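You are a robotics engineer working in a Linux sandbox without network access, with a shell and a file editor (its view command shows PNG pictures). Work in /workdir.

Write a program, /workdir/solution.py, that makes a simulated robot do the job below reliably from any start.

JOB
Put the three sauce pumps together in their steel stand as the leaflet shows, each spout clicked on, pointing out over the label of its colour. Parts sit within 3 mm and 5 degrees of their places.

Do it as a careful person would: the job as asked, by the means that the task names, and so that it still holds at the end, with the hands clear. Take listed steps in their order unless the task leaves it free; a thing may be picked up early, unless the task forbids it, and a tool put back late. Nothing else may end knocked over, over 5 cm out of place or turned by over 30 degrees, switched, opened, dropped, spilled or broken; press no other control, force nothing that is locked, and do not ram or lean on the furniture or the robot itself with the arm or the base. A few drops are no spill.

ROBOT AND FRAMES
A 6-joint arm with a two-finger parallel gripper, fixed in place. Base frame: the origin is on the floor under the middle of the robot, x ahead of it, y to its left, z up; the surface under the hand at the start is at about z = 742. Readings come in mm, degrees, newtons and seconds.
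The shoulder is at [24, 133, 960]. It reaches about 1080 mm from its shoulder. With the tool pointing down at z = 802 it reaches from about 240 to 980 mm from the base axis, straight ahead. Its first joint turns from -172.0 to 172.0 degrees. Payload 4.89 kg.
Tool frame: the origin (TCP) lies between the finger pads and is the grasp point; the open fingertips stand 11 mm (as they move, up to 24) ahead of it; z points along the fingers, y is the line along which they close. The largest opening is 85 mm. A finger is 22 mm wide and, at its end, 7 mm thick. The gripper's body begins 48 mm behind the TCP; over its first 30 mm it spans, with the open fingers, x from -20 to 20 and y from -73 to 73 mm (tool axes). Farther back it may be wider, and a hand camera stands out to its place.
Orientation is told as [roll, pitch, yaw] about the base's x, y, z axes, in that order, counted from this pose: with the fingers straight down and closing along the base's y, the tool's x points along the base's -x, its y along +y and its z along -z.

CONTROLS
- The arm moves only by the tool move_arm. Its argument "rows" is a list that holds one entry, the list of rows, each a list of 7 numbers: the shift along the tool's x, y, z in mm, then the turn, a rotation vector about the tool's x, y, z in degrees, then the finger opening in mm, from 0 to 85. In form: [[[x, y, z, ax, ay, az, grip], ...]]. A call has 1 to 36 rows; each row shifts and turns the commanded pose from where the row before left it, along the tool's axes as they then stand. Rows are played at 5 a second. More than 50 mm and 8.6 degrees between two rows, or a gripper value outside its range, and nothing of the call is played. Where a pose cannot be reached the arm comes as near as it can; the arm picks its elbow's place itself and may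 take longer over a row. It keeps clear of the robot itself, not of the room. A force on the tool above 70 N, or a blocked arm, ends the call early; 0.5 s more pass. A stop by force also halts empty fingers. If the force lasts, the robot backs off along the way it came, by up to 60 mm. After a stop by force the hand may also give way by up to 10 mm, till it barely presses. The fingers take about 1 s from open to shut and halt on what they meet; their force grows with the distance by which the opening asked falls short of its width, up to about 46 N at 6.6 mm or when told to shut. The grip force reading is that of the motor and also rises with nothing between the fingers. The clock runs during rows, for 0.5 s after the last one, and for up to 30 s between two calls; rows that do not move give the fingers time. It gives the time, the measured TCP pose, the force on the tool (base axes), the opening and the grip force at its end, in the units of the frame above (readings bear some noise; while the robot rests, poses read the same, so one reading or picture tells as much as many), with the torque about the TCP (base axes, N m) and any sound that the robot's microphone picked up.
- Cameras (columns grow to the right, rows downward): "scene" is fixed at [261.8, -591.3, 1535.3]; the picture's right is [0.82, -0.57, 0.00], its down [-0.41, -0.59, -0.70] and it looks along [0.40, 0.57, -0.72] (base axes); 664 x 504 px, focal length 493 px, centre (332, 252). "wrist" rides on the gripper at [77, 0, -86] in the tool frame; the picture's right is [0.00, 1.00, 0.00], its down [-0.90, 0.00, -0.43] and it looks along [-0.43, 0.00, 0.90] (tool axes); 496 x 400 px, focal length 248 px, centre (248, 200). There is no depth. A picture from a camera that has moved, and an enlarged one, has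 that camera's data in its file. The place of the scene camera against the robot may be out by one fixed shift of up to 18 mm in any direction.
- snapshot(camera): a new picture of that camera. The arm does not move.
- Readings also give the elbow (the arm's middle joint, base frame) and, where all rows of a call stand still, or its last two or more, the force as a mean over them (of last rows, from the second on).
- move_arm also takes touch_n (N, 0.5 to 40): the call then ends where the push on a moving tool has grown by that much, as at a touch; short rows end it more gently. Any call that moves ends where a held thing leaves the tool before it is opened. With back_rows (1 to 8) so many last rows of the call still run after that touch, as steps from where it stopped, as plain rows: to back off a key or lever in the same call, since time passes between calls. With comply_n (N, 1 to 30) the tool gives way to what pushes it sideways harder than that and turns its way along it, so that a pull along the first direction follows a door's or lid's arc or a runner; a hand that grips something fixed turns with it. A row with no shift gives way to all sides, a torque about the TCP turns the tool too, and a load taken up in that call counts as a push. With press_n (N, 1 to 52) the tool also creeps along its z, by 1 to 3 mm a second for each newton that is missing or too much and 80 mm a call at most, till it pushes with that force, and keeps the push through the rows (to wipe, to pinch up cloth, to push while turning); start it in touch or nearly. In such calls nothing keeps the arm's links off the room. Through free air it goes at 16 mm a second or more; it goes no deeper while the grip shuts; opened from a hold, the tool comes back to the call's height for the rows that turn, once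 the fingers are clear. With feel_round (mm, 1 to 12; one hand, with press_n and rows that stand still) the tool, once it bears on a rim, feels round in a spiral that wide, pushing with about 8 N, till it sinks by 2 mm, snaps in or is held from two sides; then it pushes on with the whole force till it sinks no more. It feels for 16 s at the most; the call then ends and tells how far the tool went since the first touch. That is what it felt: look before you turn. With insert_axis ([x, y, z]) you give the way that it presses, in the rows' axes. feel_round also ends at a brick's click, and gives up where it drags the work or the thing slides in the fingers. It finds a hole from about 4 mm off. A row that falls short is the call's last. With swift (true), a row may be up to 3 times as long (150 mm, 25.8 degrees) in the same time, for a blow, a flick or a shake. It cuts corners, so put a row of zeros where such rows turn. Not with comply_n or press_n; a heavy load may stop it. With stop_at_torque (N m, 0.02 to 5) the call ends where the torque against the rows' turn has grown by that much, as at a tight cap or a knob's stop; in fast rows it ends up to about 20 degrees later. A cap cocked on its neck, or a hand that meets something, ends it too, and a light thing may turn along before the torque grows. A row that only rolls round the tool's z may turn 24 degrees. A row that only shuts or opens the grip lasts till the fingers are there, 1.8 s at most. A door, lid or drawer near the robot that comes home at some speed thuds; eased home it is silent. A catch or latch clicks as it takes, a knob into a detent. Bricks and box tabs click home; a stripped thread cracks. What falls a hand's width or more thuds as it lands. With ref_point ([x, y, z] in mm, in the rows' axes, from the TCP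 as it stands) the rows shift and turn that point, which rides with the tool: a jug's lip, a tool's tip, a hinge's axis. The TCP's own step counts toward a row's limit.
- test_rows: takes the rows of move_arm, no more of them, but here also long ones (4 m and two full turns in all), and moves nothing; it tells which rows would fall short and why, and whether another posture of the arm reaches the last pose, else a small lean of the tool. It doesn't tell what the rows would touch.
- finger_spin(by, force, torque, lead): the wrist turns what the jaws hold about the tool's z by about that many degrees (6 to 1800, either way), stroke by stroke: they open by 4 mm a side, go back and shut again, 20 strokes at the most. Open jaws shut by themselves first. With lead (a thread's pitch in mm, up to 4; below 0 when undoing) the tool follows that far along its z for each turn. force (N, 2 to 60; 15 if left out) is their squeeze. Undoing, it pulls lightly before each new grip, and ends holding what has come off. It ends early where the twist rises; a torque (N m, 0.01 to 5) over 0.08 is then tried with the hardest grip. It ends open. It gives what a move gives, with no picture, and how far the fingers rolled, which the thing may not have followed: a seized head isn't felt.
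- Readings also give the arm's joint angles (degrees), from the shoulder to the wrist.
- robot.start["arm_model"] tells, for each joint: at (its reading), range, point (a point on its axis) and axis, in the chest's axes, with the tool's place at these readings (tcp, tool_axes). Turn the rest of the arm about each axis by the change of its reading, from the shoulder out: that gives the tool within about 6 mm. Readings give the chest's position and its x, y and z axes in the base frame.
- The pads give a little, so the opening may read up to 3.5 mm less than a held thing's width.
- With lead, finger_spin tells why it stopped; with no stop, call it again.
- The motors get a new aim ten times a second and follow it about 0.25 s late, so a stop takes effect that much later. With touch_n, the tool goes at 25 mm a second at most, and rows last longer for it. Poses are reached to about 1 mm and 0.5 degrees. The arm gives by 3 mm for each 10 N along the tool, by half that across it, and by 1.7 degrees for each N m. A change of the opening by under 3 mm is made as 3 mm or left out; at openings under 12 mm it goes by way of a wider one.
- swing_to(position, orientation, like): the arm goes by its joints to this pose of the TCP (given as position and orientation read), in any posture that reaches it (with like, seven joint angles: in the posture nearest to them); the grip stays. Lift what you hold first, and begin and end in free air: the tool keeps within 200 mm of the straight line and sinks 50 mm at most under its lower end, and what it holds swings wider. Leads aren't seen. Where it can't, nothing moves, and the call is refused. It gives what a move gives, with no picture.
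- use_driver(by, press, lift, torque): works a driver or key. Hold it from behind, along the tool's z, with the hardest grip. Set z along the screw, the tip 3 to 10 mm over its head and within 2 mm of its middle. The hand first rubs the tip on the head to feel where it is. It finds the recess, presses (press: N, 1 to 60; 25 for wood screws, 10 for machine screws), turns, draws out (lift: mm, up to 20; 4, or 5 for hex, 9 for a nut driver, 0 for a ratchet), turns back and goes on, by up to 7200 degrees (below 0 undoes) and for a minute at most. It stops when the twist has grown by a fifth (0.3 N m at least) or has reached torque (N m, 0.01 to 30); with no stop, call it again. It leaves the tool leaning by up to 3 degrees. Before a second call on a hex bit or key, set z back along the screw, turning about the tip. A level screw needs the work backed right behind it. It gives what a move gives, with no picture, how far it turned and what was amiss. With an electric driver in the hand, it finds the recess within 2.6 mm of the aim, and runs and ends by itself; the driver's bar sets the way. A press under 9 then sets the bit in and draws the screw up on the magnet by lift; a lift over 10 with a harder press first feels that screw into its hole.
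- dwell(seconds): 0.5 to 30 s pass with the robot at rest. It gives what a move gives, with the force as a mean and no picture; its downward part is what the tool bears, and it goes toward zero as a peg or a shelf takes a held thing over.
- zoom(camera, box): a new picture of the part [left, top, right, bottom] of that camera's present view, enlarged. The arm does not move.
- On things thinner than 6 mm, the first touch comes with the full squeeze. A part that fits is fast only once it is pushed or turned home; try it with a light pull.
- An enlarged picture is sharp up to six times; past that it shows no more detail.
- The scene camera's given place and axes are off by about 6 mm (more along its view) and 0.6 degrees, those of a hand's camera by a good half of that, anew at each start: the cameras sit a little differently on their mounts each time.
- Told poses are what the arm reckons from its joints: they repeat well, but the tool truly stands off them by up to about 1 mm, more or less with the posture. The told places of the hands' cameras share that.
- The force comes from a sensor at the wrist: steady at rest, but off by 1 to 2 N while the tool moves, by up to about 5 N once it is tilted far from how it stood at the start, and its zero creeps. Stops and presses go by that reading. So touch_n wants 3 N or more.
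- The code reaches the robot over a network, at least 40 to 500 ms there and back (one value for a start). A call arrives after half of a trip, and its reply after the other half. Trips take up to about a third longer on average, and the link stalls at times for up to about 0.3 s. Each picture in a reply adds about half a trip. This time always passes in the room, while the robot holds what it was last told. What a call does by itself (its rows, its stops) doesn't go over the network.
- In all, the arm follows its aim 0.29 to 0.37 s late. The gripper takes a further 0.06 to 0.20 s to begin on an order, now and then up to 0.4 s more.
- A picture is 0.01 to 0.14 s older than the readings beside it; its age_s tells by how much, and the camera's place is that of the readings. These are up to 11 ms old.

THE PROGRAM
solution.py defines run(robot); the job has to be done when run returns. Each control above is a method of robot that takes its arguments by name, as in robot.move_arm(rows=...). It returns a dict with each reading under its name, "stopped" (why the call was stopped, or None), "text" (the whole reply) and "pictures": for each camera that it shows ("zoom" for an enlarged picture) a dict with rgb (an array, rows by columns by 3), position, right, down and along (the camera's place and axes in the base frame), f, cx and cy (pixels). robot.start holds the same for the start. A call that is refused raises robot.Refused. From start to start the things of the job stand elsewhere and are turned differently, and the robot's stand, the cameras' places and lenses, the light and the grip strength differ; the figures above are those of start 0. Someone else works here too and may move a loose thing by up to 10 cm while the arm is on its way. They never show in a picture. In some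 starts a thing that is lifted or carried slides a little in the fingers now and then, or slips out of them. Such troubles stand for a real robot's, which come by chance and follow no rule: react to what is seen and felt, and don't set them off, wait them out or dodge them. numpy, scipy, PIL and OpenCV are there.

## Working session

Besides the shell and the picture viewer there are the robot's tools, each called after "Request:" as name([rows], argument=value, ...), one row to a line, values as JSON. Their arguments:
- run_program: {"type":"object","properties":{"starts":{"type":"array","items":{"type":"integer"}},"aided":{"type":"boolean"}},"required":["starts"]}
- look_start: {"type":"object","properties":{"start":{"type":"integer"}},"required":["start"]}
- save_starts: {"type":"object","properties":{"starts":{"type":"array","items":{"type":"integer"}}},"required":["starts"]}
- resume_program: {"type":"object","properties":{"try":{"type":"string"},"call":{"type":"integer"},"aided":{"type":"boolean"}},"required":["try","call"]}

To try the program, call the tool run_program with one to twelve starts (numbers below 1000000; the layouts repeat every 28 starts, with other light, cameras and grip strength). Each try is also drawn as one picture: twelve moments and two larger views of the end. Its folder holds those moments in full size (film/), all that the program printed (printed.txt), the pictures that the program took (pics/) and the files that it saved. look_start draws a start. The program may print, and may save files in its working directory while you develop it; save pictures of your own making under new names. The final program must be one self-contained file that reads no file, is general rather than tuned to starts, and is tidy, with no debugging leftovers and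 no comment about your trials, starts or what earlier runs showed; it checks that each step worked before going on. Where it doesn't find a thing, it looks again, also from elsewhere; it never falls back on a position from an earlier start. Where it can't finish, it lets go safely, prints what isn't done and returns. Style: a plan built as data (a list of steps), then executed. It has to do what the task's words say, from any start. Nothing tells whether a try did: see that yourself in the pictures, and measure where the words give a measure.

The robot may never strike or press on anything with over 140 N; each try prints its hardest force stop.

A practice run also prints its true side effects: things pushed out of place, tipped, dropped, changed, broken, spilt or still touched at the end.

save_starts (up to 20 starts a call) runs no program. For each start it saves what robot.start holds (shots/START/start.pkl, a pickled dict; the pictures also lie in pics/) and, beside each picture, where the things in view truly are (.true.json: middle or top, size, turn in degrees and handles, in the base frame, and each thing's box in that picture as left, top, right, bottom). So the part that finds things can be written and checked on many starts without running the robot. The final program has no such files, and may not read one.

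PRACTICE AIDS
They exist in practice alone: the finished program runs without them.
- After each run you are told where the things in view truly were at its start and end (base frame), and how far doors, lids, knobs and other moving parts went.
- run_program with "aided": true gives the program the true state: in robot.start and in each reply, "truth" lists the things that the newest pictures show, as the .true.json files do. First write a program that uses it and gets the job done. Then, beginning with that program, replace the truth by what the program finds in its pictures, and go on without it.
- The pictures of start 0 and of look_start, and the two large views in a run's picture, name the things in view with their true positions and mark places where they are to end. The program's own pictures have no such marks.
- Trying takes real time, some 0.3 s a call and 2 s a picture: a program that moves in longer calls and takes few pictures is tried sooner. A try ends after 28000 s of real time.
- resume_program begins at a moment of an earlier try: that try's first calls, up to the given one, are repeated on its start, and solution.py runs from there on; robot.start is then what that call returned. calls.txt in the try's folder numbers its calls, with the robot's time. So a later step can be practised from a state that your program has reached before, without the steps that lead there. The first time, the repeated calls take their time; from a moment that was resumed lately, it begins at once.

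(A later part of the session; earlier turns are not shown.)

```bash
cd /workdir && cat src/a_head.py src/b_shapes.py
```

```text
"""Put three sauce pumps together in their steel stand.

The job is a list of steps (make_plan) in the leaflet's order: pots, lids, barrels,
plungers, spouts. Things are found by fitting their edges to the pictures. For each step
the robot looks at the part, picks it up, measures how it lies in the fingers, puts it in
under force guard, and looks whether it sits. Units are mm, degrees and newtons.
"""
import contextlib
import itertools
from dataclasses import dataclass, field
from functools import lru_cache
from typing import Callable

import cv2
import numpy as np
from numpy.linalg import inv, norm
from scipy.spatial.transform import Rotation


class Trouble(Exception):
    """Something went wrong that another attempt may put right."""


class Stuck(Trouble):
    """A part can't be gripped where it lies."""


# ---------------------------------------------------------------- poses

UP = np.array([0.0, 0.0, 1.0])


def pose(x=0.0, y=0.0, z=0.0, roll=0.0, pitch=0.0, yaw=0.0):
    a = np.radians([roll, pitch, yaw])
    (cr, cp, cy), (sr, sp, sy) = np.cos(a), np.sin(a)
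    return np.array([[cy * cp, cy * sp * sr - sy * cr, cy * sp * cr + sy * sr, x],
                     [sy * cp, sy * sp * sr + cy * cr, sy * sp * cr - cy * sr, y],
                     [-sp, cp * sr, cp * cr, z],
                     [0.0, 0.0, 0.0, 1.0]])


def twist(v):
    """The pose given by a shift and a rotation vector."""
    T = pose(*v[:3])
    T[:3, :3] = Rotation.from_rotvec(v[3:], degrees=True).as_matrix()
    return T


def untwist(T):
    return np.r_[T[:3, 3], Rotation.from_matrix(T[:3, :3]).as_rotvec(degrees=True)]


def apply(T, points):
    return np.asarray(points, float) @ T[:3, :3].T + T[:3, 3]


def nudged(T, frame, v):
    """T after a twist that is given in a frame."""
    return frame @ twist(v) @ inv(frame) @ T


def raised(T, dz):
    return pose(z=dz) @ T


def heading(v):
    return np.degrees(np.arctan2(v[1], v[0]))


def tilt(T):
    return np.degrees(np.arccos(np.clip(T[2, 2], -1, 1)))


def wrap(angle, period=360.0):
    return (angle + period / 2) % period - period / 2


def unit(v):
    return v / (norm(v, axis=-1, keepdims=True) + 1e-12)


# ---------------------------------------------------------------- shapes

def outline(hx, hy, radius):
    """The corners of a rounded rectangle, anticlockwise."""
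    arc = np.radians(np.linspace(0, 90, 9 if radius == hx else 5 if radius else 1))
    points = []
    for k, (sx, sy) in enumerate([(1, 1), (-1, 1), (-1, -1), (1, -1)]):
        a = (arc[:-1] if radius == hx == hy else arc) + k * np.pi / 2
        points.append(np.c_[sx * (hx - radius) + radius * np.cos(a),
                            sy * (hy - radius) + radius * np.sin(a)])
    return np.vstack(points)


def edge(a, b, face1, face2, sharp, spacing):
    """Samples of an edge: point, direction, its two faces' normals, whether it is sharp."""
    n = max(1, round(norm(b - a) / spacing))
    points = a + (b - a) * ((np.arange(n) + 0.5) / n)[:, None]
    return np.c_[points, np.tile(np.r_[unit(b - a), face1, face2, sharp], (n, 1))]


class Solid:
    """A convex prism or frustum on a rounded rectangle. Blunt rims show only as outline."""

    def __init__(self, hx, hy, radius, z0, z1, inset=(0, 0), at=pose(), blunt=(False, False),
                 shows=True):
        rings = []
        for z, d in zip((z0, z1), inset):
            ring = outline(hx - d, hy - d, radius - d if radius else 0)
            rings.append(apply(at, np.c_[ring, np.full(len(ring), z)]))
        self.low, self.high = rings
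        self.axis, self.blunt, self.shows = at[:3, 2], blunt, shows
        self.sides = unit(np.cross(np.roll(self.low, -1, 0) - self.low, self.high - self.low))
        self.normals = np.vstack([self.sides, -self.axis, self.axis])
        self.offsets = (self.normals * np.vstack([self.low, self.low[0], self.high[0]])).sum(1, keepdims=True)
        self.corners = np.vstack(rings)

    def edges(self, spacing):
        rows = []
        for i, side in enumerate(self.sides):
            j, before = (i + 1) % len(self.sides), self.sides[i - 1]
            rows += [edge(self.low[i], self.low[j], side, -self.axis, not self.blunt[0], spacing),
                     edge(self.high[i], self.high[j], side, self.axis, not self.blunt[1], spacing),
                     edge(self.low[i], self.high[i], side, before, side @ before < 0.5, spacing)]
        return np.vstack(rows)

    def gap(self, points):
        return (self.normals @ points.T - self.offsets).max(0)

    def hides(self, points, eye):
        start = self.normals @ points.T - self.offsets + 0.4
        rate = self.normals @ (eye - points).T
        crossing = -start / np.where(abs(rate) < 1e-9, 1e-9, rate)
        enter = np.where(rate < -1e-9, crossing, 0).max(0)
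        leave = np.where(rate >= -1e-9, crossing, 1).min(0)
        return np.maximum(enter, 0) < np.minimum(leave, 1)


def disc(radius, z0, z1, **options):
    return Solid(radius, radius, radius, z0, z1, **options)


def box(x0, x1, y0, y1, z0, z1, at=pose(), **options):
    middle = pose((x0 + x1) / 2, (y0 + y1) / 2)
    return Solid((x1 - x0) / 2, (y1 - y0) / 2, 0, z0, z1, at=at @ middle, **options)


def mouth(hx, hy, radius, z, x=0.0, y=0.0):
    """The rim of an opening in an upward face, or in the underside (z = 0)."""
    ring = outline(hx, hy, radius) + [x, y]
    return np.c_[ring, np.full(len(ring), z)]


class Shape:
    """Convex solids, and the edges by which they are recognised."""

    def __init__(self, solids, mouths=(), spacing=3.0, mesh=6.0):
        self.solids = solids
        rows = [np.zeros((0, 13))] + [s.edges(spacing) for s in solids if s.shows]
        rows += [edge(a, b, *[UP if a[2] else -UP] * 2, True, spacing)
                 for ring in mouths for a, b in zip(ring, np.roll(ring, -1, 0))]
        self.edges = np.vstack(rows)
        self.corners = np.vstack([s.corners for s in solids])
        hull = np.vstack([self.corners] + [s.edges(mesh)[:, :3] for s in solids])
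        self.hull = hull[np.unique(np.round(hull / 4), axis=0, return_index=True)[1]]
        self.low, self.high = self.corners.min(0), self.corners.max(0)
        self.centre = (self.low + self.high) / 2
        self.radius = norm(self.corners - self.centre, axis=1).max()

    def gap(self, points):
        return np.min([s.gap(points) for s in self.solids], axis=0)

    def nearest(self, points, limit):
        near = points[((points > self.low - limit) & (points < self.high + limit)).all(1)]
        return min(limit, self.gap(near).min()) if len(near) else limit

    def hides(self, points, eye):
        hidden = np.zeros(len(points), bool)
        for solid in self.solids:
            if solid.shows:
                hidden |= solid.hides(points, eye)
        return hidden

    def seen_from(self, eye):
        """Points and directions of the edges that show to an eye in the shape's frame."""
        e = self.edges
        sight = eye - e[:, :3]
        front1, front2 = (sight * e[:, 6:9]).sum(1) > 0, (sight * e[:, 9:12]).sum(1) > 0
        e = e[np.where(e[:, 12] > 0, front1 | front2, front1 != front2)]
        e = e[~self.hides(e[:, :3], eye)]
        return e[:, :3], e[:, 3:6]


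@dataclass(eq=False)
class Rest:
    """A way a thing can lie on the table, and the heights of the edges that it then shows.

    cost tells against setting it down so; usual rests are those of a bench that is laid out.
    Where tips is set, it stands on an edge and tips upright when it is let go.
    """
    levels: tuple
    attitude: np.ndarray = field(default_factory=pose)
    period: float = 360.0
    cost: float = 0.0
    usual: bool = False
    tips: bool = False


@dataclass(eq=False)
class Grip:
    """A place where the pads can hold a part.

    From the pose at, the hand is turned about z and leans about the line on which it closes.
    The fingertips reach by depth past that place, but stay above the height floor.
    seats tells whether a part that is held so can be put into its seat.
    """
    width: float
    at: np.ndarray
    turns: tuple
    leans: tuple
    cost: float = 0.0
    floor: float = -np.inf
    depth: float = 7.0
    seats: bool = True


@dataclass(eq=False)
class Kind:
    """A kind of thing. Its frame has z up when it is upright; period is its symmetry.

    paint lists points that show its colour; walls stand for its shape where a finger may reach in.
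    seat is its pose on what bears it, entry how deep it goes in, push the force that may take.
    """
    name: str
    shape: Shape
    period: float
    rests: tuple = ()
    paint: tuple = ()
    grips: tuple = ()
    walls: Shape = None
    squeeze: float = 7.5
    seat: np.ndarray = None
    entry: float = 0.0
    push: float = 0.0

    def resting(self, rest, yaw, x=0.0, y=0.0):
        """The pose in which it rests so on the plane z = 0, with its middle over x, y."""
        T = pose(yaw=yaw) @ rest.attitude
        middle = apply(T, self.shape.centre)
        return pose(x - middle[0], y - middle[1], -apply(T, self.shape.corners)[:, 2].min()) @ T


def both_ways(*angles):
    return tuple(side * angle for angle in angles for side in (1, -1))


def leanings(kind):
    """Ways in which a thing may lean on another, with one end on the table."""
    if kind.period:
        attitudes = [pose(roll=roll, pitch=pitch) @ rest.attitude for rest in kind.rests if not rest.tips
                     for angle in both_ways(15, 30) for roll, pitch in ((angle, 0), (0, angle))]
    else:
        attitudes = [pose(pitch=angle) for angle in range(18, 160, 14)]
    heights = [np.ptp(apply(A, kind.shape.corners)[:, 2]) for A in attitudes]
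    return [Rest(tuple(np.arange(8, height + 4, 9)), A) for A, height in zip(attitudes, heights)]


BAYS = (-86.1, 0.0, 86.1)
COLLAR_OFFSET = 22.2
DRAFT = 2.35
SIDES = (1, -1)
ALL_ROUND = tuple(range(0, 360, 15))
LEANS = (0, *both_ways(12, 24, 34, 45))
ACROSS = both_ways(60, 75, 90, 105, 120)

MAT = Kind("mat", Shape([Solid(165, 390, 15, -1, 0)], spacing=12, mesh=100), 180)

STAND = Kind("stand", Shape([box(-135, 135, -65.8, 65.8, 0, 50)],
                            [mouth(29, 55, 0, 50, x) for x in BAYS], spacing=6), 180,
             (Rest((50,), period=180, usual=True),))

DRAINER = Kind("drainer", Shape([box(-58, 58, -89, 89, 0, 30)],
                                [mouth(13, 13, 13, 30, -31, y) for y in (-62, 0, 62)], spacing=6), 360,
               (Rest((30,), usual=True),))

POT = Kind(
    "pot", Shape([Solid(29, 54.8, 7.2, 0, 90, inset=(3.7, 0))], [mouth(26.4, 52.3, 5.5, 90)]), 180,
    rests=(Rest((90,), period=180, usual=True), Rest((106,), pose(roll=90 - DRAFT)),
           Rest((54,), pose(pitch=90 - DRAFT), cost=500), Rest((90,), pose(roll=180), 180, 500)),
    grips=(Grip(58, pose(z=71), (90,), LEANS),
           *(Grip(58, pose(y=25 * side, z=71), (90,), (*LEANS, *both_ways(56)), 15) for side in SIDES),
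           *(Grip(54, pose(y=28 * side, z=22), (90,), both_ways(90, 120, 135, 150, 175), seats=False)
             for side in SIDES),
           Grip(2.5, pose(0, 53, 79, roll=-DRAFT), (0, 180), LEANS[:7], 60),
           Grip(2.5, pose(27.3, 0, 79, pitch=DRAFT), (90, 270), LEANS[:7], 60),
           *(Grip(2.5, pose(x * side, 53, 83, roll=-DRAFT), (turn,), (lean * side * way,), 60)
             for x, lean in ((0, 34), (3, 45)) for side in SIDES for turn, way in ((0, 1), (180, -1)))),
    walls=Shape([box(x0, x1, y0, y1, 0, 90, pose(yaw=yaw)) for yaw in (0, 180)
                 for x0, x1, y0, y1 in ((24.5, 29, -55, 55), (-29, 29, 51.5, 55))], mesh=3),
    squeeze=4.5, seat=pose(z=8), entry=42)

LID = Kind(
    "lid", Shape([Solid(25.2, 51, 5, 0, 6.8, at=pose(y=COLLAR_OFFSET)),
                  Solid(28.9, 54.8, 7.6, 6.8, 10.9, at=pose(y=COLLAR_OFFSET)),
                  disc(19, 10.9, 27)], [mouth(14.5, 14.5, 14.5, z) for z in (0, 27)]), 360,
    rests=(Rest((11, 27), usual=True), Rest((8, 17, 26, 35), pose(roll=195.5), cost=500),
           *(Rest((8, 30, 52), pose(pitch=121.6 * side), cost=np.inf) for side in SIDES),
           *(Rest((), pose(roll=-angle), cost=10 * angle, tips=True) for angle in (35, 48, 60)),
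           *(Rest((), pose(pitch=50 * side), cost=500, tips=True) for side in SIDES)),
    paint=tuple(itertools.product((-20, 0, 20), (32, 50, 66), (9,))),
    grips=(Grip(38, pose(z=20), (90, 270), LEANS, floor=13.5),
           Grip(38, pose(z=20), ALL_ROUND, LEANS, 12, floor=13.5),
           Grip(58, pose(y=-5, z=9), (90, 270), both_ways(105, 115, 130, 150, 165), seats=False),
           Grip(11, pose(y=40, z=5.5, roll=90), (0, 180), ACROSS, depth=-8, seats=False)),
    seat=pose(y=-COLLAR_OFFSET, z=83), entry=7)

BARREL = Kind(
    "barrel", Shape([disc(12.5, 0, 4, inset=(3.2, 0), blunt=(False, True)),
                     disc(12.5, 4, 94.7, blunt=(True, False)), disc(18.1, 94.7, 109)],
                    [mouth(11.4, 11.4, 11.4, 109), mouth(9.5, 9.5, 9.5, 107)]), 0,
    rests=(Rest((109,), period=0, cost=300, usual=True), Rest((15,), pose(pitch=86.5), usual=True),
           Rest((14, 109), pose(pitch=180), 0, 500)),
    grips=(Grip(36, pose(z=102), (0,), (*LEANS, *both_ways(54)), floor=96.7),
           Grip(25, pose(z=60), (0,), ACROSS, seats=False),
           Grip(25, pose(z=25), (0,), both_ways(120, 135, 150), seats=False)),
    seat=pose(z=-67.7), entry=95)

PLUNGER = Kind(
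    "plunger", Shape([disc(9, 0, 3, inset=(2, 0), blunt=(False, True)),
                      disc(9, 3, 60, blunt=(True, False)), disc(13, 60, 72),
                      disc(7.5, 72, 91, shows=False), disc(9, 91, 94), disc(5, 94, 104.4),
                      disc(5, 104.4, 106, inset=(0, 1.4))]), 0,
    rests=(Rest((74, 96), period=0, cost=300, usual=True), Rest((12,), pose(pitch=86))),
    grips=(Grip(26, pose(z=67), (0,), LEANS, floor=62.5),
           Grip(26, pose(z=69), (0,), both_ways(34, 45, 54), 20, floor=61.5, depth=3.5),
           Grip(26, pose(z=66), (0,), ACROSS, depth=5, seats=False),
           Grip(18, pose(z=40), (0,), ACROSS, 10, depth=4, seats=False)),
    seat=pose(z=49), entry=60, push=50)

SPOUT = Kind(
    "spout", Shape([disc(16, 0, 24.6, blunt=(False, True)),
                    disc(16, 24.6, 26.8, inset=(0, 1.3), blunt=(True, True)),
                    disc(14.7, 26.8, 28.5, inset=(0, 6), blunt=(True, True)),
                    disc(4.3, 14, 48, at=pose(z=19.7, roll=90), blunt=(True, True)),
                    disc(4.3, 0, 15, at=pose(y=-48, z=19.7, roll=140), blunt=(True, False))], spacing=2.0), 360,
    rests=(Rest((22,), usual=True), *(Rest((8, 16), pose(pitch=90 * side) @ pose(yaw=11.6 * side)) for side in SIDES),
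           Rest((8, 28), pose(roll=174), cost=500)),
    paint=((0, 0, 22), (8, 0, 20), (-8, 0, 20), (0, 8, 20), (0, -8, 20), (0, -30, 20), (0, -42, 20)),
    grips=(Grip(32, pose(z=12), (90,), LEANS, floor=5),
           Grip(32, pose(z=12), (55, 72, 108, 125), LEANS, 8, floor=5),
           Grip(32, pose(z=12), (235, 252, 270, 288, 305), LEANS, 15, floor=5),
           Grip(8.6, pose(y=-36, z=19), (90, 270), LEANS, floor=5, seats=False),
           Grip(32, pose(z=12), (90, 270), both_ways(156, 175), seats=False),
           Grip(28, pose(z=14, roll=90), (0, 180), ACROSS, seats=False),
           *(Grip(32, pose(x * side, 0, z), (turn,), (-lean * side * way,), 40, seats=lean < 90)
             for x, z, lean in ((6.7, 3, 45), (7.5, 2, 54), (3.5, 5.5, 124), (3.5, 5.5, 135), (3, 5.5, 146))
             for side in SIDES for turn, way in ((0, 1), (180, -1)))),
    seat=pose(z=93.7), entry=12.3, push=50)

# The leaflet's order: each kind sits on the one before it.
STACK = (POT, LID, BARREL, PLUNGER, SPOUT)
HUES = {"red": 0.0, "brown": 21.0, "yellow": 46.0}

LEAFLET = Kind("leaflet", Shape([box(0, 2, -210, 210, 0, 304, at=pose(pitch=30.3)),
                                 box(0, 160, -210, 210, 0, 6, shows=False),
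                                 box(95, 160, -210, 210, 0, 160, shows=False)], spacing=12, mesh=15), 360)

# The walls and the neighbouring work place, in the mat's frame (x away from the robot).
ROOM = Shape([box(368, 500, -1200, 700, -50, 1200), box(-440, 500, 548, 700, -50, 1200),
              box(-150, 170, -1200, -640, 0, 80), box(0, 200, -1200, -530, 0, 304, at=pose(165, pitch=30.3))],
             spacing=500, mesh=25)
BARS = Kind("bars", Shape([box(-150, 150, -640, -400, 0, 20, shows=False)], mesh=25), 360)
BENCH_LOW, BENCH_HIGH = np.array([-420.0, -620.0]), np.array([360.0, 540.0])
TABLE_Z = 741.0


@dataclass(eq=False)
class Thing:
    """A thing and its last known pose.

    It is lost while it isn't known to be there, and askew where it doesn't rest flat on the table.
    sighted lists the poses that searches have given since it was last in the hand.
    """
    kind: Kind
    T: np.ndarray = None
    score: float = 0.0
    colour: str = ""
    lost: bool = True
    askew: bool = False
    clicked: bool = False
    sighted: list = field(default_factory=list)

    @property
    def name(self):
        return f"{self.colour} {self.kind.name}".strip()

    @property
    def centre(self):
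        return apply(self.T, self.kind.shape.centre)

    @property
    def body(self):
        return self.kind.shape, self.T

    def doubt(self, new):
        """How much it tells against a fit that earlier searches gave the same, and it led nowhere."""
        return 0.06 * sum(norm(apply(T, self.kind.shape.centre) - new.centre) < 15 and tilt(inv(T) @ new.T) < 15
                          for T in self.sighted)


def fingertip(opening):
    """How far the fingertips stand ahead of the TCP."""
    return np.interp(opening, [0, 26, 38, 50, 58, 70, 85], [24, 24.5, 23.9, 22, 20.3, 17, 11])


@lru_cache(maxsize=None)
def hand_shape(opening):
    half, tip = opening / 2, fingertip(opening)
    solids = [box(-20, 20, -43, 43, -112, -49), disc(40, -215, -110, shows=False),
              box(38, 98, -16, 16, -125, -84, shows=False),
              box(-56, -32, -16, 16, -123, -82, shows=False)]
    for side in (pose(), pose(yaw=180)):
        knuckle = max(half + 34, 60)
        solids += [box(-11, 11, half, half + 7, tip - 38, tip, side),
                   box(-8, 8, half + 6, half + 14, tip - 38, tip - 6, side),
                   box(-16, 16, half - 1, half + 34, tip - 56, tip - 38, side),
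                   box(-20, 20, max(half - 22, 7), knuckle, tip - 110, tip - 56, side)]
    return Shape(solids, spacing=50, mesh=8)
```

```bash
cd /workdir && cat src/c_vision.py src/d_arm.py
```

```text
# ---------------------------------------------------------------- seeing

class Picture:
    """A picture, its camera (off its told place by mount), and what of the hand was in front of it."""

    def __init__(self, data, mount=pose(), white=1.0, hand=None):
        self.told = pose(*data["position"])
        axes = np.array([data["right"], data["down"], data["along"]], float).T
        self.told[:3, :3] = Rotation.from_matrix(axes).as_matrix()
        self.T = self.told @ mount
        self.f, self.middle = data["f"], np.array([data["cx"], data["cy"]]) - 0.5
        self.white, self.hand = white, hand
        self.smooth = cv2.GaussianBlur(np.asarray(data["rgb"], np.float32), (0, 0), 0.8)
        self.size = np.array(self.smooth.shape[1::-1])
        self.slopes = [cv2.Sobel(self.smooth, cv2.CV_32F, dx, 1 - dx, scale=0.125) for dx in (1, 0)]
        strength = norm(np.dstack(self.slopes), axis=2)
        self.noise = max(0.35, float(np.percentile(strength[self.smooth.max(2) < 245], 30)))

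    def local(self, points):
        return (points - self.T[:3, 3]) @ self.T[:3, :3]

    def pixels(self, points):
        q = self.local(points)
        return self.middle + self.f * q[..., :2] / np.maximum(q[..., 2:], 1.0)

    def sees(self, points, others=()):
        """Which points lie in the picture, hidden neither by the hand nor by other bodies."""
        uv = self.pixels(points)
        seen = ((uv > 3) & (uv < self.size - 4)).all(1)
        eye = self.T[:3, 3]
        for shape, T in [*others, *([self.hand] if self.hand else [])]:
            rays, to_body = unit(points - eye), apply(T, shape.centre) - eye
            near = seen & (norm(np.cross(rays, to_body), axis=1) < shape.radius)
            if near.any():
                back = inv(T)
                seen[near] = ~shape.hides(apply(back, points[near]), apply(back, eye))
        return seen

    def colours(self, points, others=()):
        """The colours at those of the points that show."""
        uv = np.round(self.pixels(points[self.sees(points, others)])).astype(int)
        return self.smooth[uv[:, 1], uv[:, 0]] / self.white

    def share(self, shape, T, others=()):
        """How much of a body's outline the picture ought to show."""
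        return self.sees(apply(T, shape.seen_from(apply(inv(T), self.T[:3, 3]))[0]), others).mean()

    def edge_field(self, corner, shape, cell):
        """Edge directions (as doubled angles) and a weight of 1 where the picture shows a level grid."""
        x, y = np.meshgrid(*((np.arange(0, n, 4) + 1.5) * cell for n in shape[::-1]))
        shown = self.sees(apply(corner, np.c_[x.ravel(), y.ravel(), 0 * x.ravel()])).reshape(x.shape)
        shown = cv2.resize(cv2.erode(np.float32(shown), np.ones((2, 2))), None, fx=4, fy=4)[:shape[0], :shape[1]]
        left, top, width, height = cv2.boundingRect(np.uint8(shown > 0))
        field = np.dstack([shown] * 3)
        if width:
            step = cell / 2
            plane = inv(self.T) @ corner @ pose(left * cell - step / 2, top * cell - step / 2)
            lens = np.c_[np.diag([self.f, self.f, 0])[:, :2], [*self.middle, 1]]
            stride = step * self.f / max(self.T[2, 3] - corner[2, 3], 30)
            source = cv2.GaussianBlur(self.smooth, (0, 0), 0.4 * stride) if stride > 1.5 else self.smooth
            flat = cv2.warpPerspective(source, lens @ plane[:3, [0, 1, 3]] * [step, step, 1], (2 * width, 2 * height),
                                       flags=cv2.INTER_LINEAR | cv2.WARP_INVERSE_MAP, borderMode=cv2.BORDER_REPLICATE)
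            gx, gy = (cv2.Sobel(flat, cv2.CV_32F, dx, 1 - dx, scale=0.125) for dx in (1, 0))
            xx, yy, xy = (cv2.transform(a * b, np.ones((1, 3))) for a, b in ((gx, gx), (gy, gy), (gx, gy)))
            floor = np.float32(2.5 * self.noise * min(stride, 1.0)) ** 2
            weight = 1 / (0.6 * (xx + yy) + 0.6 * cv2.GaussianBlur(xx + yy, (0, 0), 3) + floor)
            directions = cv2.merge([(xx - yy) * weight, 2 * xy * weight])
            field[top:top + height, left:left + width, :2] *= cv2.resize(directions, (width, height),
                                                                         interpolation=cv2.INTER_AREA)
        return field

    def misfit(self, points, directions, reach):
        """Match model edge points to picture edges up to about reach (mm) away.

        Gives each point's offset in mm, its edge strength (0 to 1), and the direction
        in space in which moving the point makes the offset grow.
        """
        uv, q = self.pixels(points), self.local(points)
        along = unit(self.pixels(points + 0.1 * directions) - uv)
        across = np.c_[-along[:, 1], along[:, 0]]
        scale = self.f / q[:, 2]
        width = np.maximum(reach * scale, 1.2)
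        steps = np.arange(-np.ceil(1.6 * width.max()) - 1, np.ceil(1.6 * width.max()) + 1.5)
        line = uv[:, None] + across[:, None] * steps[:, None]
        gx, gy = (sum(cv2.remap(g, (line + k * along[:, None]).astype(np.float32), None, cv2.INTER_CUBIC,
                                borderMode=cv2.BORDER_REPLICATE) for k in (-1.5, 0, 1.5)) / 3
                  for g in self.slopes)
        normal, tangent = (norm(gx * d[:, 0, None, None] + gy * d[:, 1, None, None], axis=2)
                           for d in (across, along))
        a, b, c = normal[:, :-2], normal[:, 1:-1], normal[:, 2:]
        offset = steps[1:-1] + 0.5 * (a - c) / np.minimum(a - 2 * b + c, -1e-6)
        clear = np.maximum(b - 1.5 * tangent[:, 1:-1], 0) * ((b >= a) & (b >= c)) / self.noise
        best = np.argmax(np.sqrt(clear) * np.exp(-0.5 * (offset / width[:, None]) ** 2), 1)
        row = np.arange(len(points))
        strength = np.clip((clear[row, best] - 1.0) / 2.0, 0, 1)
        outward = np.c_[across, -(across * q[:, :2]).sum(1) / q[:, 2]] @ self.T[:3, :3].T
        return np.where(strength > 0, -offset[row, best] / scale, 0), strength, outward, scale


def matches(picture, shape, T, others, reach):
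    """Weighted edge matches of a shape in a picture, or None where it is out of view."""
    points, directions = shape.seen_from(apply(inv(T), picture.T[:3, 3]))
    points, directions = apply(T, points), directions @ T[:3, :3].T
    seen = picture.sees(points, others)
    if seen.sum() < 12:
        return None
    points = points[seen]
    offset, strength, outward, scale = picture.misfit(points, directions[seen], reach)
    blur = 0.15 + 0.4 / scale
    weight = strength / (1 + (offset / (0.4 * reach + blur)) ** 2) ** 2 / blur ** 2 / 8
    support = strength / (1 + (offset / (1.6 * blur)) ** 4)
    return points, offset, outward, weight, support


def leverage(frame, points, outward):
    """How the offsets change with a small twist given in a frame."""
    arm, push = apply(inv(frame), points), outward @ frame[:3, :3]
    return np.c_[push, np.radians(np.cross(arm, push))]


def fit(shape, T, pictures, slack, others=(), frame=None, reach=(3, 2, 1.2, 0.7, 0.5)):
    """Fit a shape's edges to pictures; gives its pose and the share of its edges that show.

    slack is how far it may be expected to shift along and turn about the axes of frame.
    """
    frame = pose(*apply(T, shape.centre)) if frame is None else frame
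    stiffness, v, support = 1 / np.square(slack), np.zeros(6), []
    for r in (*reach, reach[-1]):
        now = nudged(T, frame, v)
        H, g, support = np.diag(stiffness), stiffness * v, []
        for picture in pictures:
            found = matches(picture, shape, now, others, r)
            if found:
                points, offset, outward, weight, shown = found
                J = leverage(frame @ pose(*v[:3]), points, outward)
                H, g = H + J.T @ (J * weight[:, None]), g + J.T @ (offset * weight)
                support.append(shown)
        v -= np.linalg.solve(H, g)
    support = np.concatenate(support) if support else np.zeros(1)
    return nudged(T, frame, v), support.sum() / (len(support) + 10)


def best_fit(shape, T, pictures, slack, others, frame, reach=(3, 2, 1.2, 0.7, 0.5)):
    """Like fit, but it starts anew a few steps aside along each free axis, as long as that helps."""
    steps = [k * step for step in np.diag([3.5, 3.5, 3.5, 5, 5, 4.5])[np.array(slack) >= 2]
             for k in both_ways(1, 2)]
    best = fit(shape, T, pictures, slack, others, frame, reach)
    for _ in range(3):
        other = max((fit(shape, nudged(best[0], frame, step), pictures, slack, others, frame, reach)
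                     for step in steps), key=lambda f: f[1])
        if other[1] < best[1] + 0.03:
            break
        best = other
    return best


def stencil(kind, rest, yaw, cell):
    """What edge_field gives round a thing that rests so, turned by yaw."""
    T = kind.resting(rest, yaw)
    points, directions = kind.shape.seen_from(apply(inv(T), [0.01, 0.02, 5000]))
    points, directions = apply(T, points), directions @ T[:3, :3].T
    half = int(kind.shape.radius / cell) + 3
    image = np.zeros((2 * half + 1, 2 * half + 1, 2 * len(rest.levels)), np.float32)
    angle = 2 * np.arctan2(directions[:, 0], -directions[:, 1])
    u, v = np.round(points[:, :2] / cell + half).astype(int).T
    count = 0
    for k, level in enumerate(rest.levels):
        near = (abs(points[:, 2] - level) < 4.5) & (abs(directions[:, 2]) < 0.85)
        np.add.at(image, (v[near], u[near], 2 * k), np.cos(angle[near]))
        np.add.at(image, (v[near], u[near], 2 * k + 1), np.sin(angle[near]))
        count += near.sum()
    return cv2.GaussianBlur(image, (0, 0), 0.6) / np.float32(count)


def spot(kind, rest, pictures, area, reach, cell=2.0):
    """Poses of a thing resting so, likeliest first, up to reach (x, y) from the pose area."""
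    half = int(kind.shape.radius / cell) + 3
    nx, ny = (int(r / cell) for r in reach)
    shape, layers = (2 * (ny + half) + 1, 2 * (nx + half) + 1), []
    for level in rest.levels:
        corner = area @ pose(-(nx + half) * cell, -(ny + half) * cell, level)
        total = sum(p.edge_field(corner, shape, cell) for p in pictures)
        layers.append(total[..., :2] / np.maximum(total[..., 2:], 1.0 + 0.5 * (len(pictures) > 2)))
    layers = np.dstack(layers).astype(np.float32)
    turns = int(np.radians(rest.period) * kind.shape.radius / cell / 2.2) + 1
    best, best_yaw = -1.0, 0.0
    for yaw in np.arange(turns) * rest.period / turns:
        score = cv2.matchTemplate(layers, stencil(kind, rest, yaw, cell), cv2.TM_CCORR)
        best, best_yaw = np.maximum(best, score), np.where(score > best, yaw, best_yaw)
    while best.max() > 0.05:
        v, u = np.unravel_index(np.argmax(best), best.shape)
        yield area @ kind.resting(rest, best_yaw[v, u], (u - nx) * cell, (v - ny) * cell)
        cv2.circle(best, (int(u), int(v)), int(10 / cell), -1.0, -1)


def find_mat(pictures, cell=8.0):
    """The pose of the blue mat, or None."""
    x, y = np.meshgrid(np.arange(-300, 1500, cell), np.arange(-1300, 1300, cell))
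    points = np.dstack([x, y, np.full_like(x, TABLE_Z)])
    votes, views = 0.0, 0.0
    for p in pictures:
        tint = np.log((p.smooth[..., 2] + 4) / (p.smooth[..., 0] + 4))
        blue = (tint > np.percentile(tint, 30) + 0.27) & (p.smooth[..., 2] < 1.3 * np.percentile(p.smooth, 70))
        uv = p.pixels(points).astype(np.float32)
        votes = votes + cv2.remap(np.float32(blue), uv, None, cv2.INTER_LINEAR)
        views = views + cv2.remap(np.ones(blue.shape, np.float32), uv, None, cv2.INTER_LINEAR)
    blue = np.float32(np.minimum(2 * votes / np.maximum(views, 1), 1) * (np.hypot(x, y) < 1150))
    near = np.dstack([*np.meshgrid(*[np.arange(-60, 61) * cell] * 2), np.full((121, 121), -0.5)])
    found = []
    for yaw in np.arange(-90, 90, 2.0):
        gap = MAT.shape.gap(apply(pose(yaw=-yaw), near.reshape(-1, 3))).reshape(121, 121)
        match = cv2.filter2D(blue, -1, np.float32(2.0 * (gap < 0) - (gap < 50)))
        _, score, _, (u, v) = cv2.minMaxLoc(match)
        found.append((score / (gap < 0).sum(), x[v, u], y[v, u], yaw))
    share, x, y, yaw = max(found)
    if share < 0.25:
        return None
    T = pose(x, y, TABLE_Z, yaw=heading([x, y]) + wrap(yaw - heading([x, y]), 180))
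    return fit(MAT.shape, T, pictures, [15, 15, 0.5, 0.1, 0.1, 2], reach=(10, 7, 5, 3, 2))[0]


def find_leaflet(pictures, mat):
    """The leaflet stands somewhere along the mat's far edge."""
    fits = [fit(LEAFLET.shape, mat @ pose(174, y), pictures, [0.1, 30, 0.1, 0.01, 0.01, 0.05],
                reach=(16, 10, 6, 4)) for y in range(-120, 61, 30)]
    return max(fits, key=lambda f: f[1])[0]


def calibrate(pictures, stand):
    """Fit the stand and the wrist camera's mounting error together; gives both, and the fit's score."""
    stiffness = 1 / np.square([3, 3, 5, 0.5, 0.5, 0.5, 10, 10, 0.03, 0.5, 0.5, 3])
    frame = pose(*stand[:2, 3], TABLE_Z + 50, yaw=heading(stand[:, 0]))

    def refine(v, reaches):
        for reach in reaches:
            H, g, support = np.diag(stiffness), stiffness * v, [np.zeros(10)]
            now = frame @ twist(v[6:]) @ pose(z=-50)
            for picture in pictures:
                picture.T = picture.told @ twist(v[:6])
                found = matches(picture, STAND.shape, now, (), reach)
                if found:
                    points, offset, outward, weight, shown = found
                    J = np.c_[-leverage(picture.T, points, outward), leverage(frame, points, outward)]
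                    H, g = H + J.T @ (J * weight[:, None]), g + J.T @ (offset * weight)
                    support.append(shown)
            v = v - np.linalg.solve(H, g)
        return v, np.concatenate(support).mean()

    rough = [refine(np.r_[0, 0, depth, 0, 0, 0, x, y, 0, 0, 0, 0], (6, 4, 3, 2, 2))
             for depth, x, y in itertools.product((0, -8, 8), (0, -8, 8), (0, -6, 6, -12, 12))]
    v, score = refine(max(rough, key=lambda r: r[1])[0], (2, 1.2, 0.8, 0.5, 0.5, 0.5))
    return twist(v[:6]), frame @ twist(v[6:]) @ pose(z=-50), score


def white_point(pictures):
    """The colour cast of a camera: most of what is bright on the bench is grey or white."""
    colours = np.vstack([p.smooth[::4, ::4].reshape(-1, 3) for p in pictures])
    colours = colours[colours.max(1) < 245]
    colours = colours[colours.sum(1) >= np.percentile(colours.sum(1), 55)]
    return np.median(colours / colours.mean(1, keepdims=True), axis=0)


def painted(kind, T, pictures, others=()):
    """The name of the colour that a thing shows; None where that rules out its kind."""
    if not kind.paint:
        return ""
    colours = np.vstack([p.colours(apply(T, kind.paint), others) for p in pictures])
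    if len(colours) == 0:
        return None
    red, green, blue = np.median(colours, axis=0)
    if kind is LID:
        return "" if max(red, green, blue) < 110 and blue < 1.3 * red + 6 else None
    if red < 1.15 * blue + 4:
        return None
    hue = 60 * (green - blue) / (red - blue)
    return min(HUES, key=lambda name: abs(HUES[name] - hue))


def read_labels(pictures, stand):
    """The stand's pose with its labels toward -y, and their colours by bay; or None."""
    def facing(view):
        return -unit(apply(inv(view[1]), view[0].T[:3, 3]) - [0, -66, 25])[1]

    patch = np.array(list(itertools.product(range(-28, 29, 7), [-66.5], (15, 20, 30, 35))))
    views = sorted(itertools.product(pictures, (stand, stand @ pose(yaw=180))), key=facing, reverse=True)
    for picture, T in (view for view in views if facing(view) > 0.2):
        samples = [picture.colours(apply(T, patch + [x, 0, 0])) for x in BAYS]
        if min(map(len, samples)) >= 10:
            red, green, blue = np.array([np.median(s, axis=0) for s in samples]).T + 5
            reddest, yellowest = np.argmax(red / green), np.argmax(green / blue)
            if reddest != yellowest and min((red / green)[reddest], (green / blue)[yellowest]) > 1.45:
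                return T, [{reddest: "red", yellowest: "yellow"}.get(bay, "brown") for bay in range(3)]
    return None


# ---------------------------------------------------------------- the arm

DOWN = pose(pitch=180)
CAMERA = pose(77, 0, -86) @ pose(pitch=-25.5) @ pose(yaw=90)
SHOULDER = np.array([60.0, 0.0, 960.0])
UPPER_ARM, FOREARM, SIDESTEP, WRIST, FLANGE = 425.0, 392.0, 134.0, 100.0, 242.0
ROOMY = 20.0
GIVE = 0.3


@dataclass
class Posture:
    bearing: float
    roll: float
    span: float
    links: np.ndarray


def posture(T):
    """How the arm stands for a tool pose, or None where it can't."""
    centre = T[:3, 3] - FLANGE * T[:3, 2]
    radius = norm((centre - SHOULDER)[:2])
    if radius < 225 or T[2, 2] > -0.3:
        return None
    bearing = heading(centre - SHOULDER) - np.degrees(np.arcsin(SIDESTEP / radius))
    left = pose(yaw=bearing)[:3, 1]
    outward = unit(np.cross(T[:3, 2], left))
    wrist = centre - WRIST * outward - SIDESTEP * left
    span, roll = norm(wrist - SHOULDER), heading([-outward @ T[:3, 0], outward @ T[:3, 1]])
    if not 150 < span < UPPER_ARM + FOREARM - 6 or abs(roll) > 168:
        return None
    ahead = (wrist - SHOULDER) / span
    along = (span ** 2 + UPPER_ARM ** 2 - FOREARM ** 2) / (2 * span)
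    elbow = SHOULDER + along * ahead + np.sqrt(UPPER_ARM ** 2 - along ** 2) * np.cross(ahead, left)
    corner = wrist + SIDESTEP * left
    links = np.vstack([np.linspace(elbow, wrist, 6), wrist - 20 * left, (wrist + corner) / 2, corner, centre])
    return Posture(bearing, roll, span, links)


def clearance(movers, obstacles, limit=ROOMY):
    """The least distance between two groups of bodies, up to limit."""
    for (a, Ta), (b, Tb) in itertools.product(movers, obstacles):
        relative = inv(Tb) @ Ta
        if b.nearest(apply(relative, [a.centre]), a.radius + limit) < a.radius + limit:
            limit = b.nearest(apply(relative, a.hull), limit)
            limit = a.nearest(apply(inv(relative), b.hull), limit)
    return limit


def room_for(T, opening, obstacles, load=None):
    """The clearance of arm, hand and load at a tool pose; below 0 where the arm can't be."""
    arm = posture(T)
    if arm is None:
        return -100.0
    movers = [(hand_shape(opening), T)] + ([(load[0], T @ load[1])] if load else [])
    least = min(shape.nearest(apply(inv(at), arm.links), 65 + ROOMY) for shape, at in obstacles) - 65
    return clearance(movers, obstacles, least)


def between(A, B, step, turn=8.0):
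    """Poses along the straight way from A to B, turning the way round that the wrist allows."""
    yaw_a, yaw_b = heading(A[:, 1]), heading(B[:, 1])
    a, b = posture(A), posture(B)
    expected = (b.bearing - b.roll) - (a.bearing - a.roll) if a and b else 0.0
    swing = expected + wrap(yaw_b - yaw_a - expected)
    lean = untwist(inv(A) @ pose(yaw=-swing) @ B)[3:]
    n = int(max(norm(B[:3, 3] - A[:3, 3]) / step, (abs(swing) + norm(lean)) / turn)) + 1
    poses = []
    for s in np.arange(1, n + 1) / n:
        poses.append(pose(yaw=s * swing) @ A @ twist(np.r_[0, 0, 0, s * lean]))
        poses[-1][:3, 3] = (1 - s) * A[:3, 3] + s * B[:3, 3]
    return poses


def overhead(T, z, inward):
    """T lifted to the height z, and drawn toward the base by inward or as far as reach demands."""
    toward = unit((SHOULDER - T[:3, 3]) * [1, 1, 0])
    for d in range(inward, inward + 300, 15):
        lifted = pose(*(d * toward + (z - T[2, 3]) * UP)) @ T
        if posture(lifted):
            break
    return lifted


def route(start, goal, opening, obstacles, load=None):
    """Waypoints of a clear way to goal, or None."""
    @lru_cache(maxsize=None)
    def room(key):
        return room_for(np.frombuffer(key).reshape(4, 4), opening, obstacles, load)

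    def clear(A, B, need):
        return all(room(T.tobytes()) >= need for T in between(A, B, 15.0 if need < ROOMY - 2 else 30.0))

    at_start, at_goal = room(start.tobytes()) - 1, room(goal.tobytes()) - 1
    if at_goal < 0:
        return None
    far = norm(goal[:3, 3] - start[:3, 3]) > 60
    if clear(start, goal, max(min(at_start, at_goal), (ROOMY - 1) * far)):
        return [goal]
    for rise, inward in sorted(itertools.product(range(0, 330, 30), (0, 70, 160)), key=sum):
        z = max(start[2, 3], goal[2, 3]) + rise
        a, b = overhead(start, z, inward), overhead(goal, z, inward)
        if (min(room(a.tobytes()), room(b.tobytes())) >= ROOMY - 1 and clear(a, b, ROOMY - 1)
                and clear(start, a, min(at_start, 4)) and clear(b, goal, min(at_goal, 4))):
            return [a, b, goal]
    return None


def looking_at(point, distance, yaw, slant):
    """The tool pose from which the wrist camera looks at a point, slant degrees off the plumb."""
    return pose(*point, yaw=yaw) @ pose(pitch=-slant) @ DOWN @ pose(z=-distance, yaw=90) @ inv(CAMERA)


class Arm:
    """The robot's controls, by poses. held is the part in the fingers, hold how it lies there."""

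    def __init__(self, robot):
        self.robot, self.grip, self.heard = robot, 85, ""
        self.mount, self.white = pose(), 1.0
        self.held, self.hold, self.tare = None, None, 0.0
        self.note(robot.start)

    @property
    def in_hand(self):
        return self.T @ self.hold.H

    @property
    def push(self):
        """How hard the hand presses down."""
        return self.force[2] - self.tare

    def call(self, control, **arguments):
        try:
            return getattr(self.robot, control)(**arguments)
        except self.robot.Refused as refusal:
            raise Trouble(f"{control} was refused: {refusal}") from refusal

    def note(self, reply):
        self.T = pose(*reply["position"], *reply["orientation"]) @ DOWN
        self.opening, self.force = reply["opening"], np.array(reply["ft_force"])
        self.stopped = reply["stopped"]
        self.heard += "".join(line for line in reply["text"].splitlines() if line.startswith("heard"))

    def play(self, rows, **options):
        for first in range(0, len(rows), 36):
            before = self.T
            batch = [[*map(float, row), float(self.grip)] for row in rows[first:first + 36]]
            self.note(self.call("move_arm", rows=[batch], **options))
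            if self.held:
                self.check_hold(before)
            if self.stopped:
                return False
        return True

    def check_hold(self, before):
        """Where the held part has gone, note it as lost under the last stretch of the way."""
        shut = self.hold.grip.width > 6 and self.opening < self.grip + 1.5
        if shut or "left the tool" in (self.stopped or ""):
            back = (before - self.T)[:2, 3]
            x, y = self.in_hand[:2, 3] + back * min(0.5, 100 / (norm(back) + 1))
            part, self.held = self.held, None
            part.T, part.lost = raised(part.kind.resting(part.kind.rests[0], 0, x, y), TABLE_Z), True
            raise Trouble(f"the {part.name} slipped out of the fingers")

    def move(self, *waypoints, step=45.0, **options):
        """Go through the waypoints; tells whether the arm got there without being stopped."""
        poses = [self.T]
        for goal in waypoints:
            poses += between(poses[-1], goal, step)
        poses += [poses[-1]] * 2
        return self.play([untwist(inv(a) @ b) for a, b in zip(poses, poses[1:])], **options)

    def ease(self):
        """Take the weight of the arm off what it presses on."""
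        if self.push > 4:
            self.move(raised(self.T, GIVE * self.push))

    def fingers(self, opening):
        self.grip = int(np.clip(opening, 0, 85))
        self.play([np.zeros(6)])

    def picture(self, points=None):
        """A wrist picture; enlarged round points, if they are given."""
        if points is None:
            data = self.call("snapshot", camera="wrist")["pictures"]["wrist"]
        else:
            lens = self.robot.start["pictures"]["wrist"]
            size = np.array(lens["rgb"].shape[1::-1])
            seen = apply(inv(self.T @ CAMERA), points)
            uv = size / 2 + lens["f"] * seen[:, :2] / seen[:, 2:]
            half = size / 2 * np.clip(((np.ptp(uv, axis=0) + 24) / size).max(), 0.4, 1)
            middle = np.clip((uv.min(0) + uv.max(0)) / 2, half, size - half)
            window = [int(round(n)) for n in (*(middle - half), *(middle + half))]
            data = self.call("zoom", camera="wrist", box=window)["pictures"]["zoom"]
        return Picture(data, self.mount, self.white, (hand_shape(round(self.opening)), self.T))

    def scene(self):
        return Picture(self.call("snapshot", camera="scene")["pictures"]["scene"])
```

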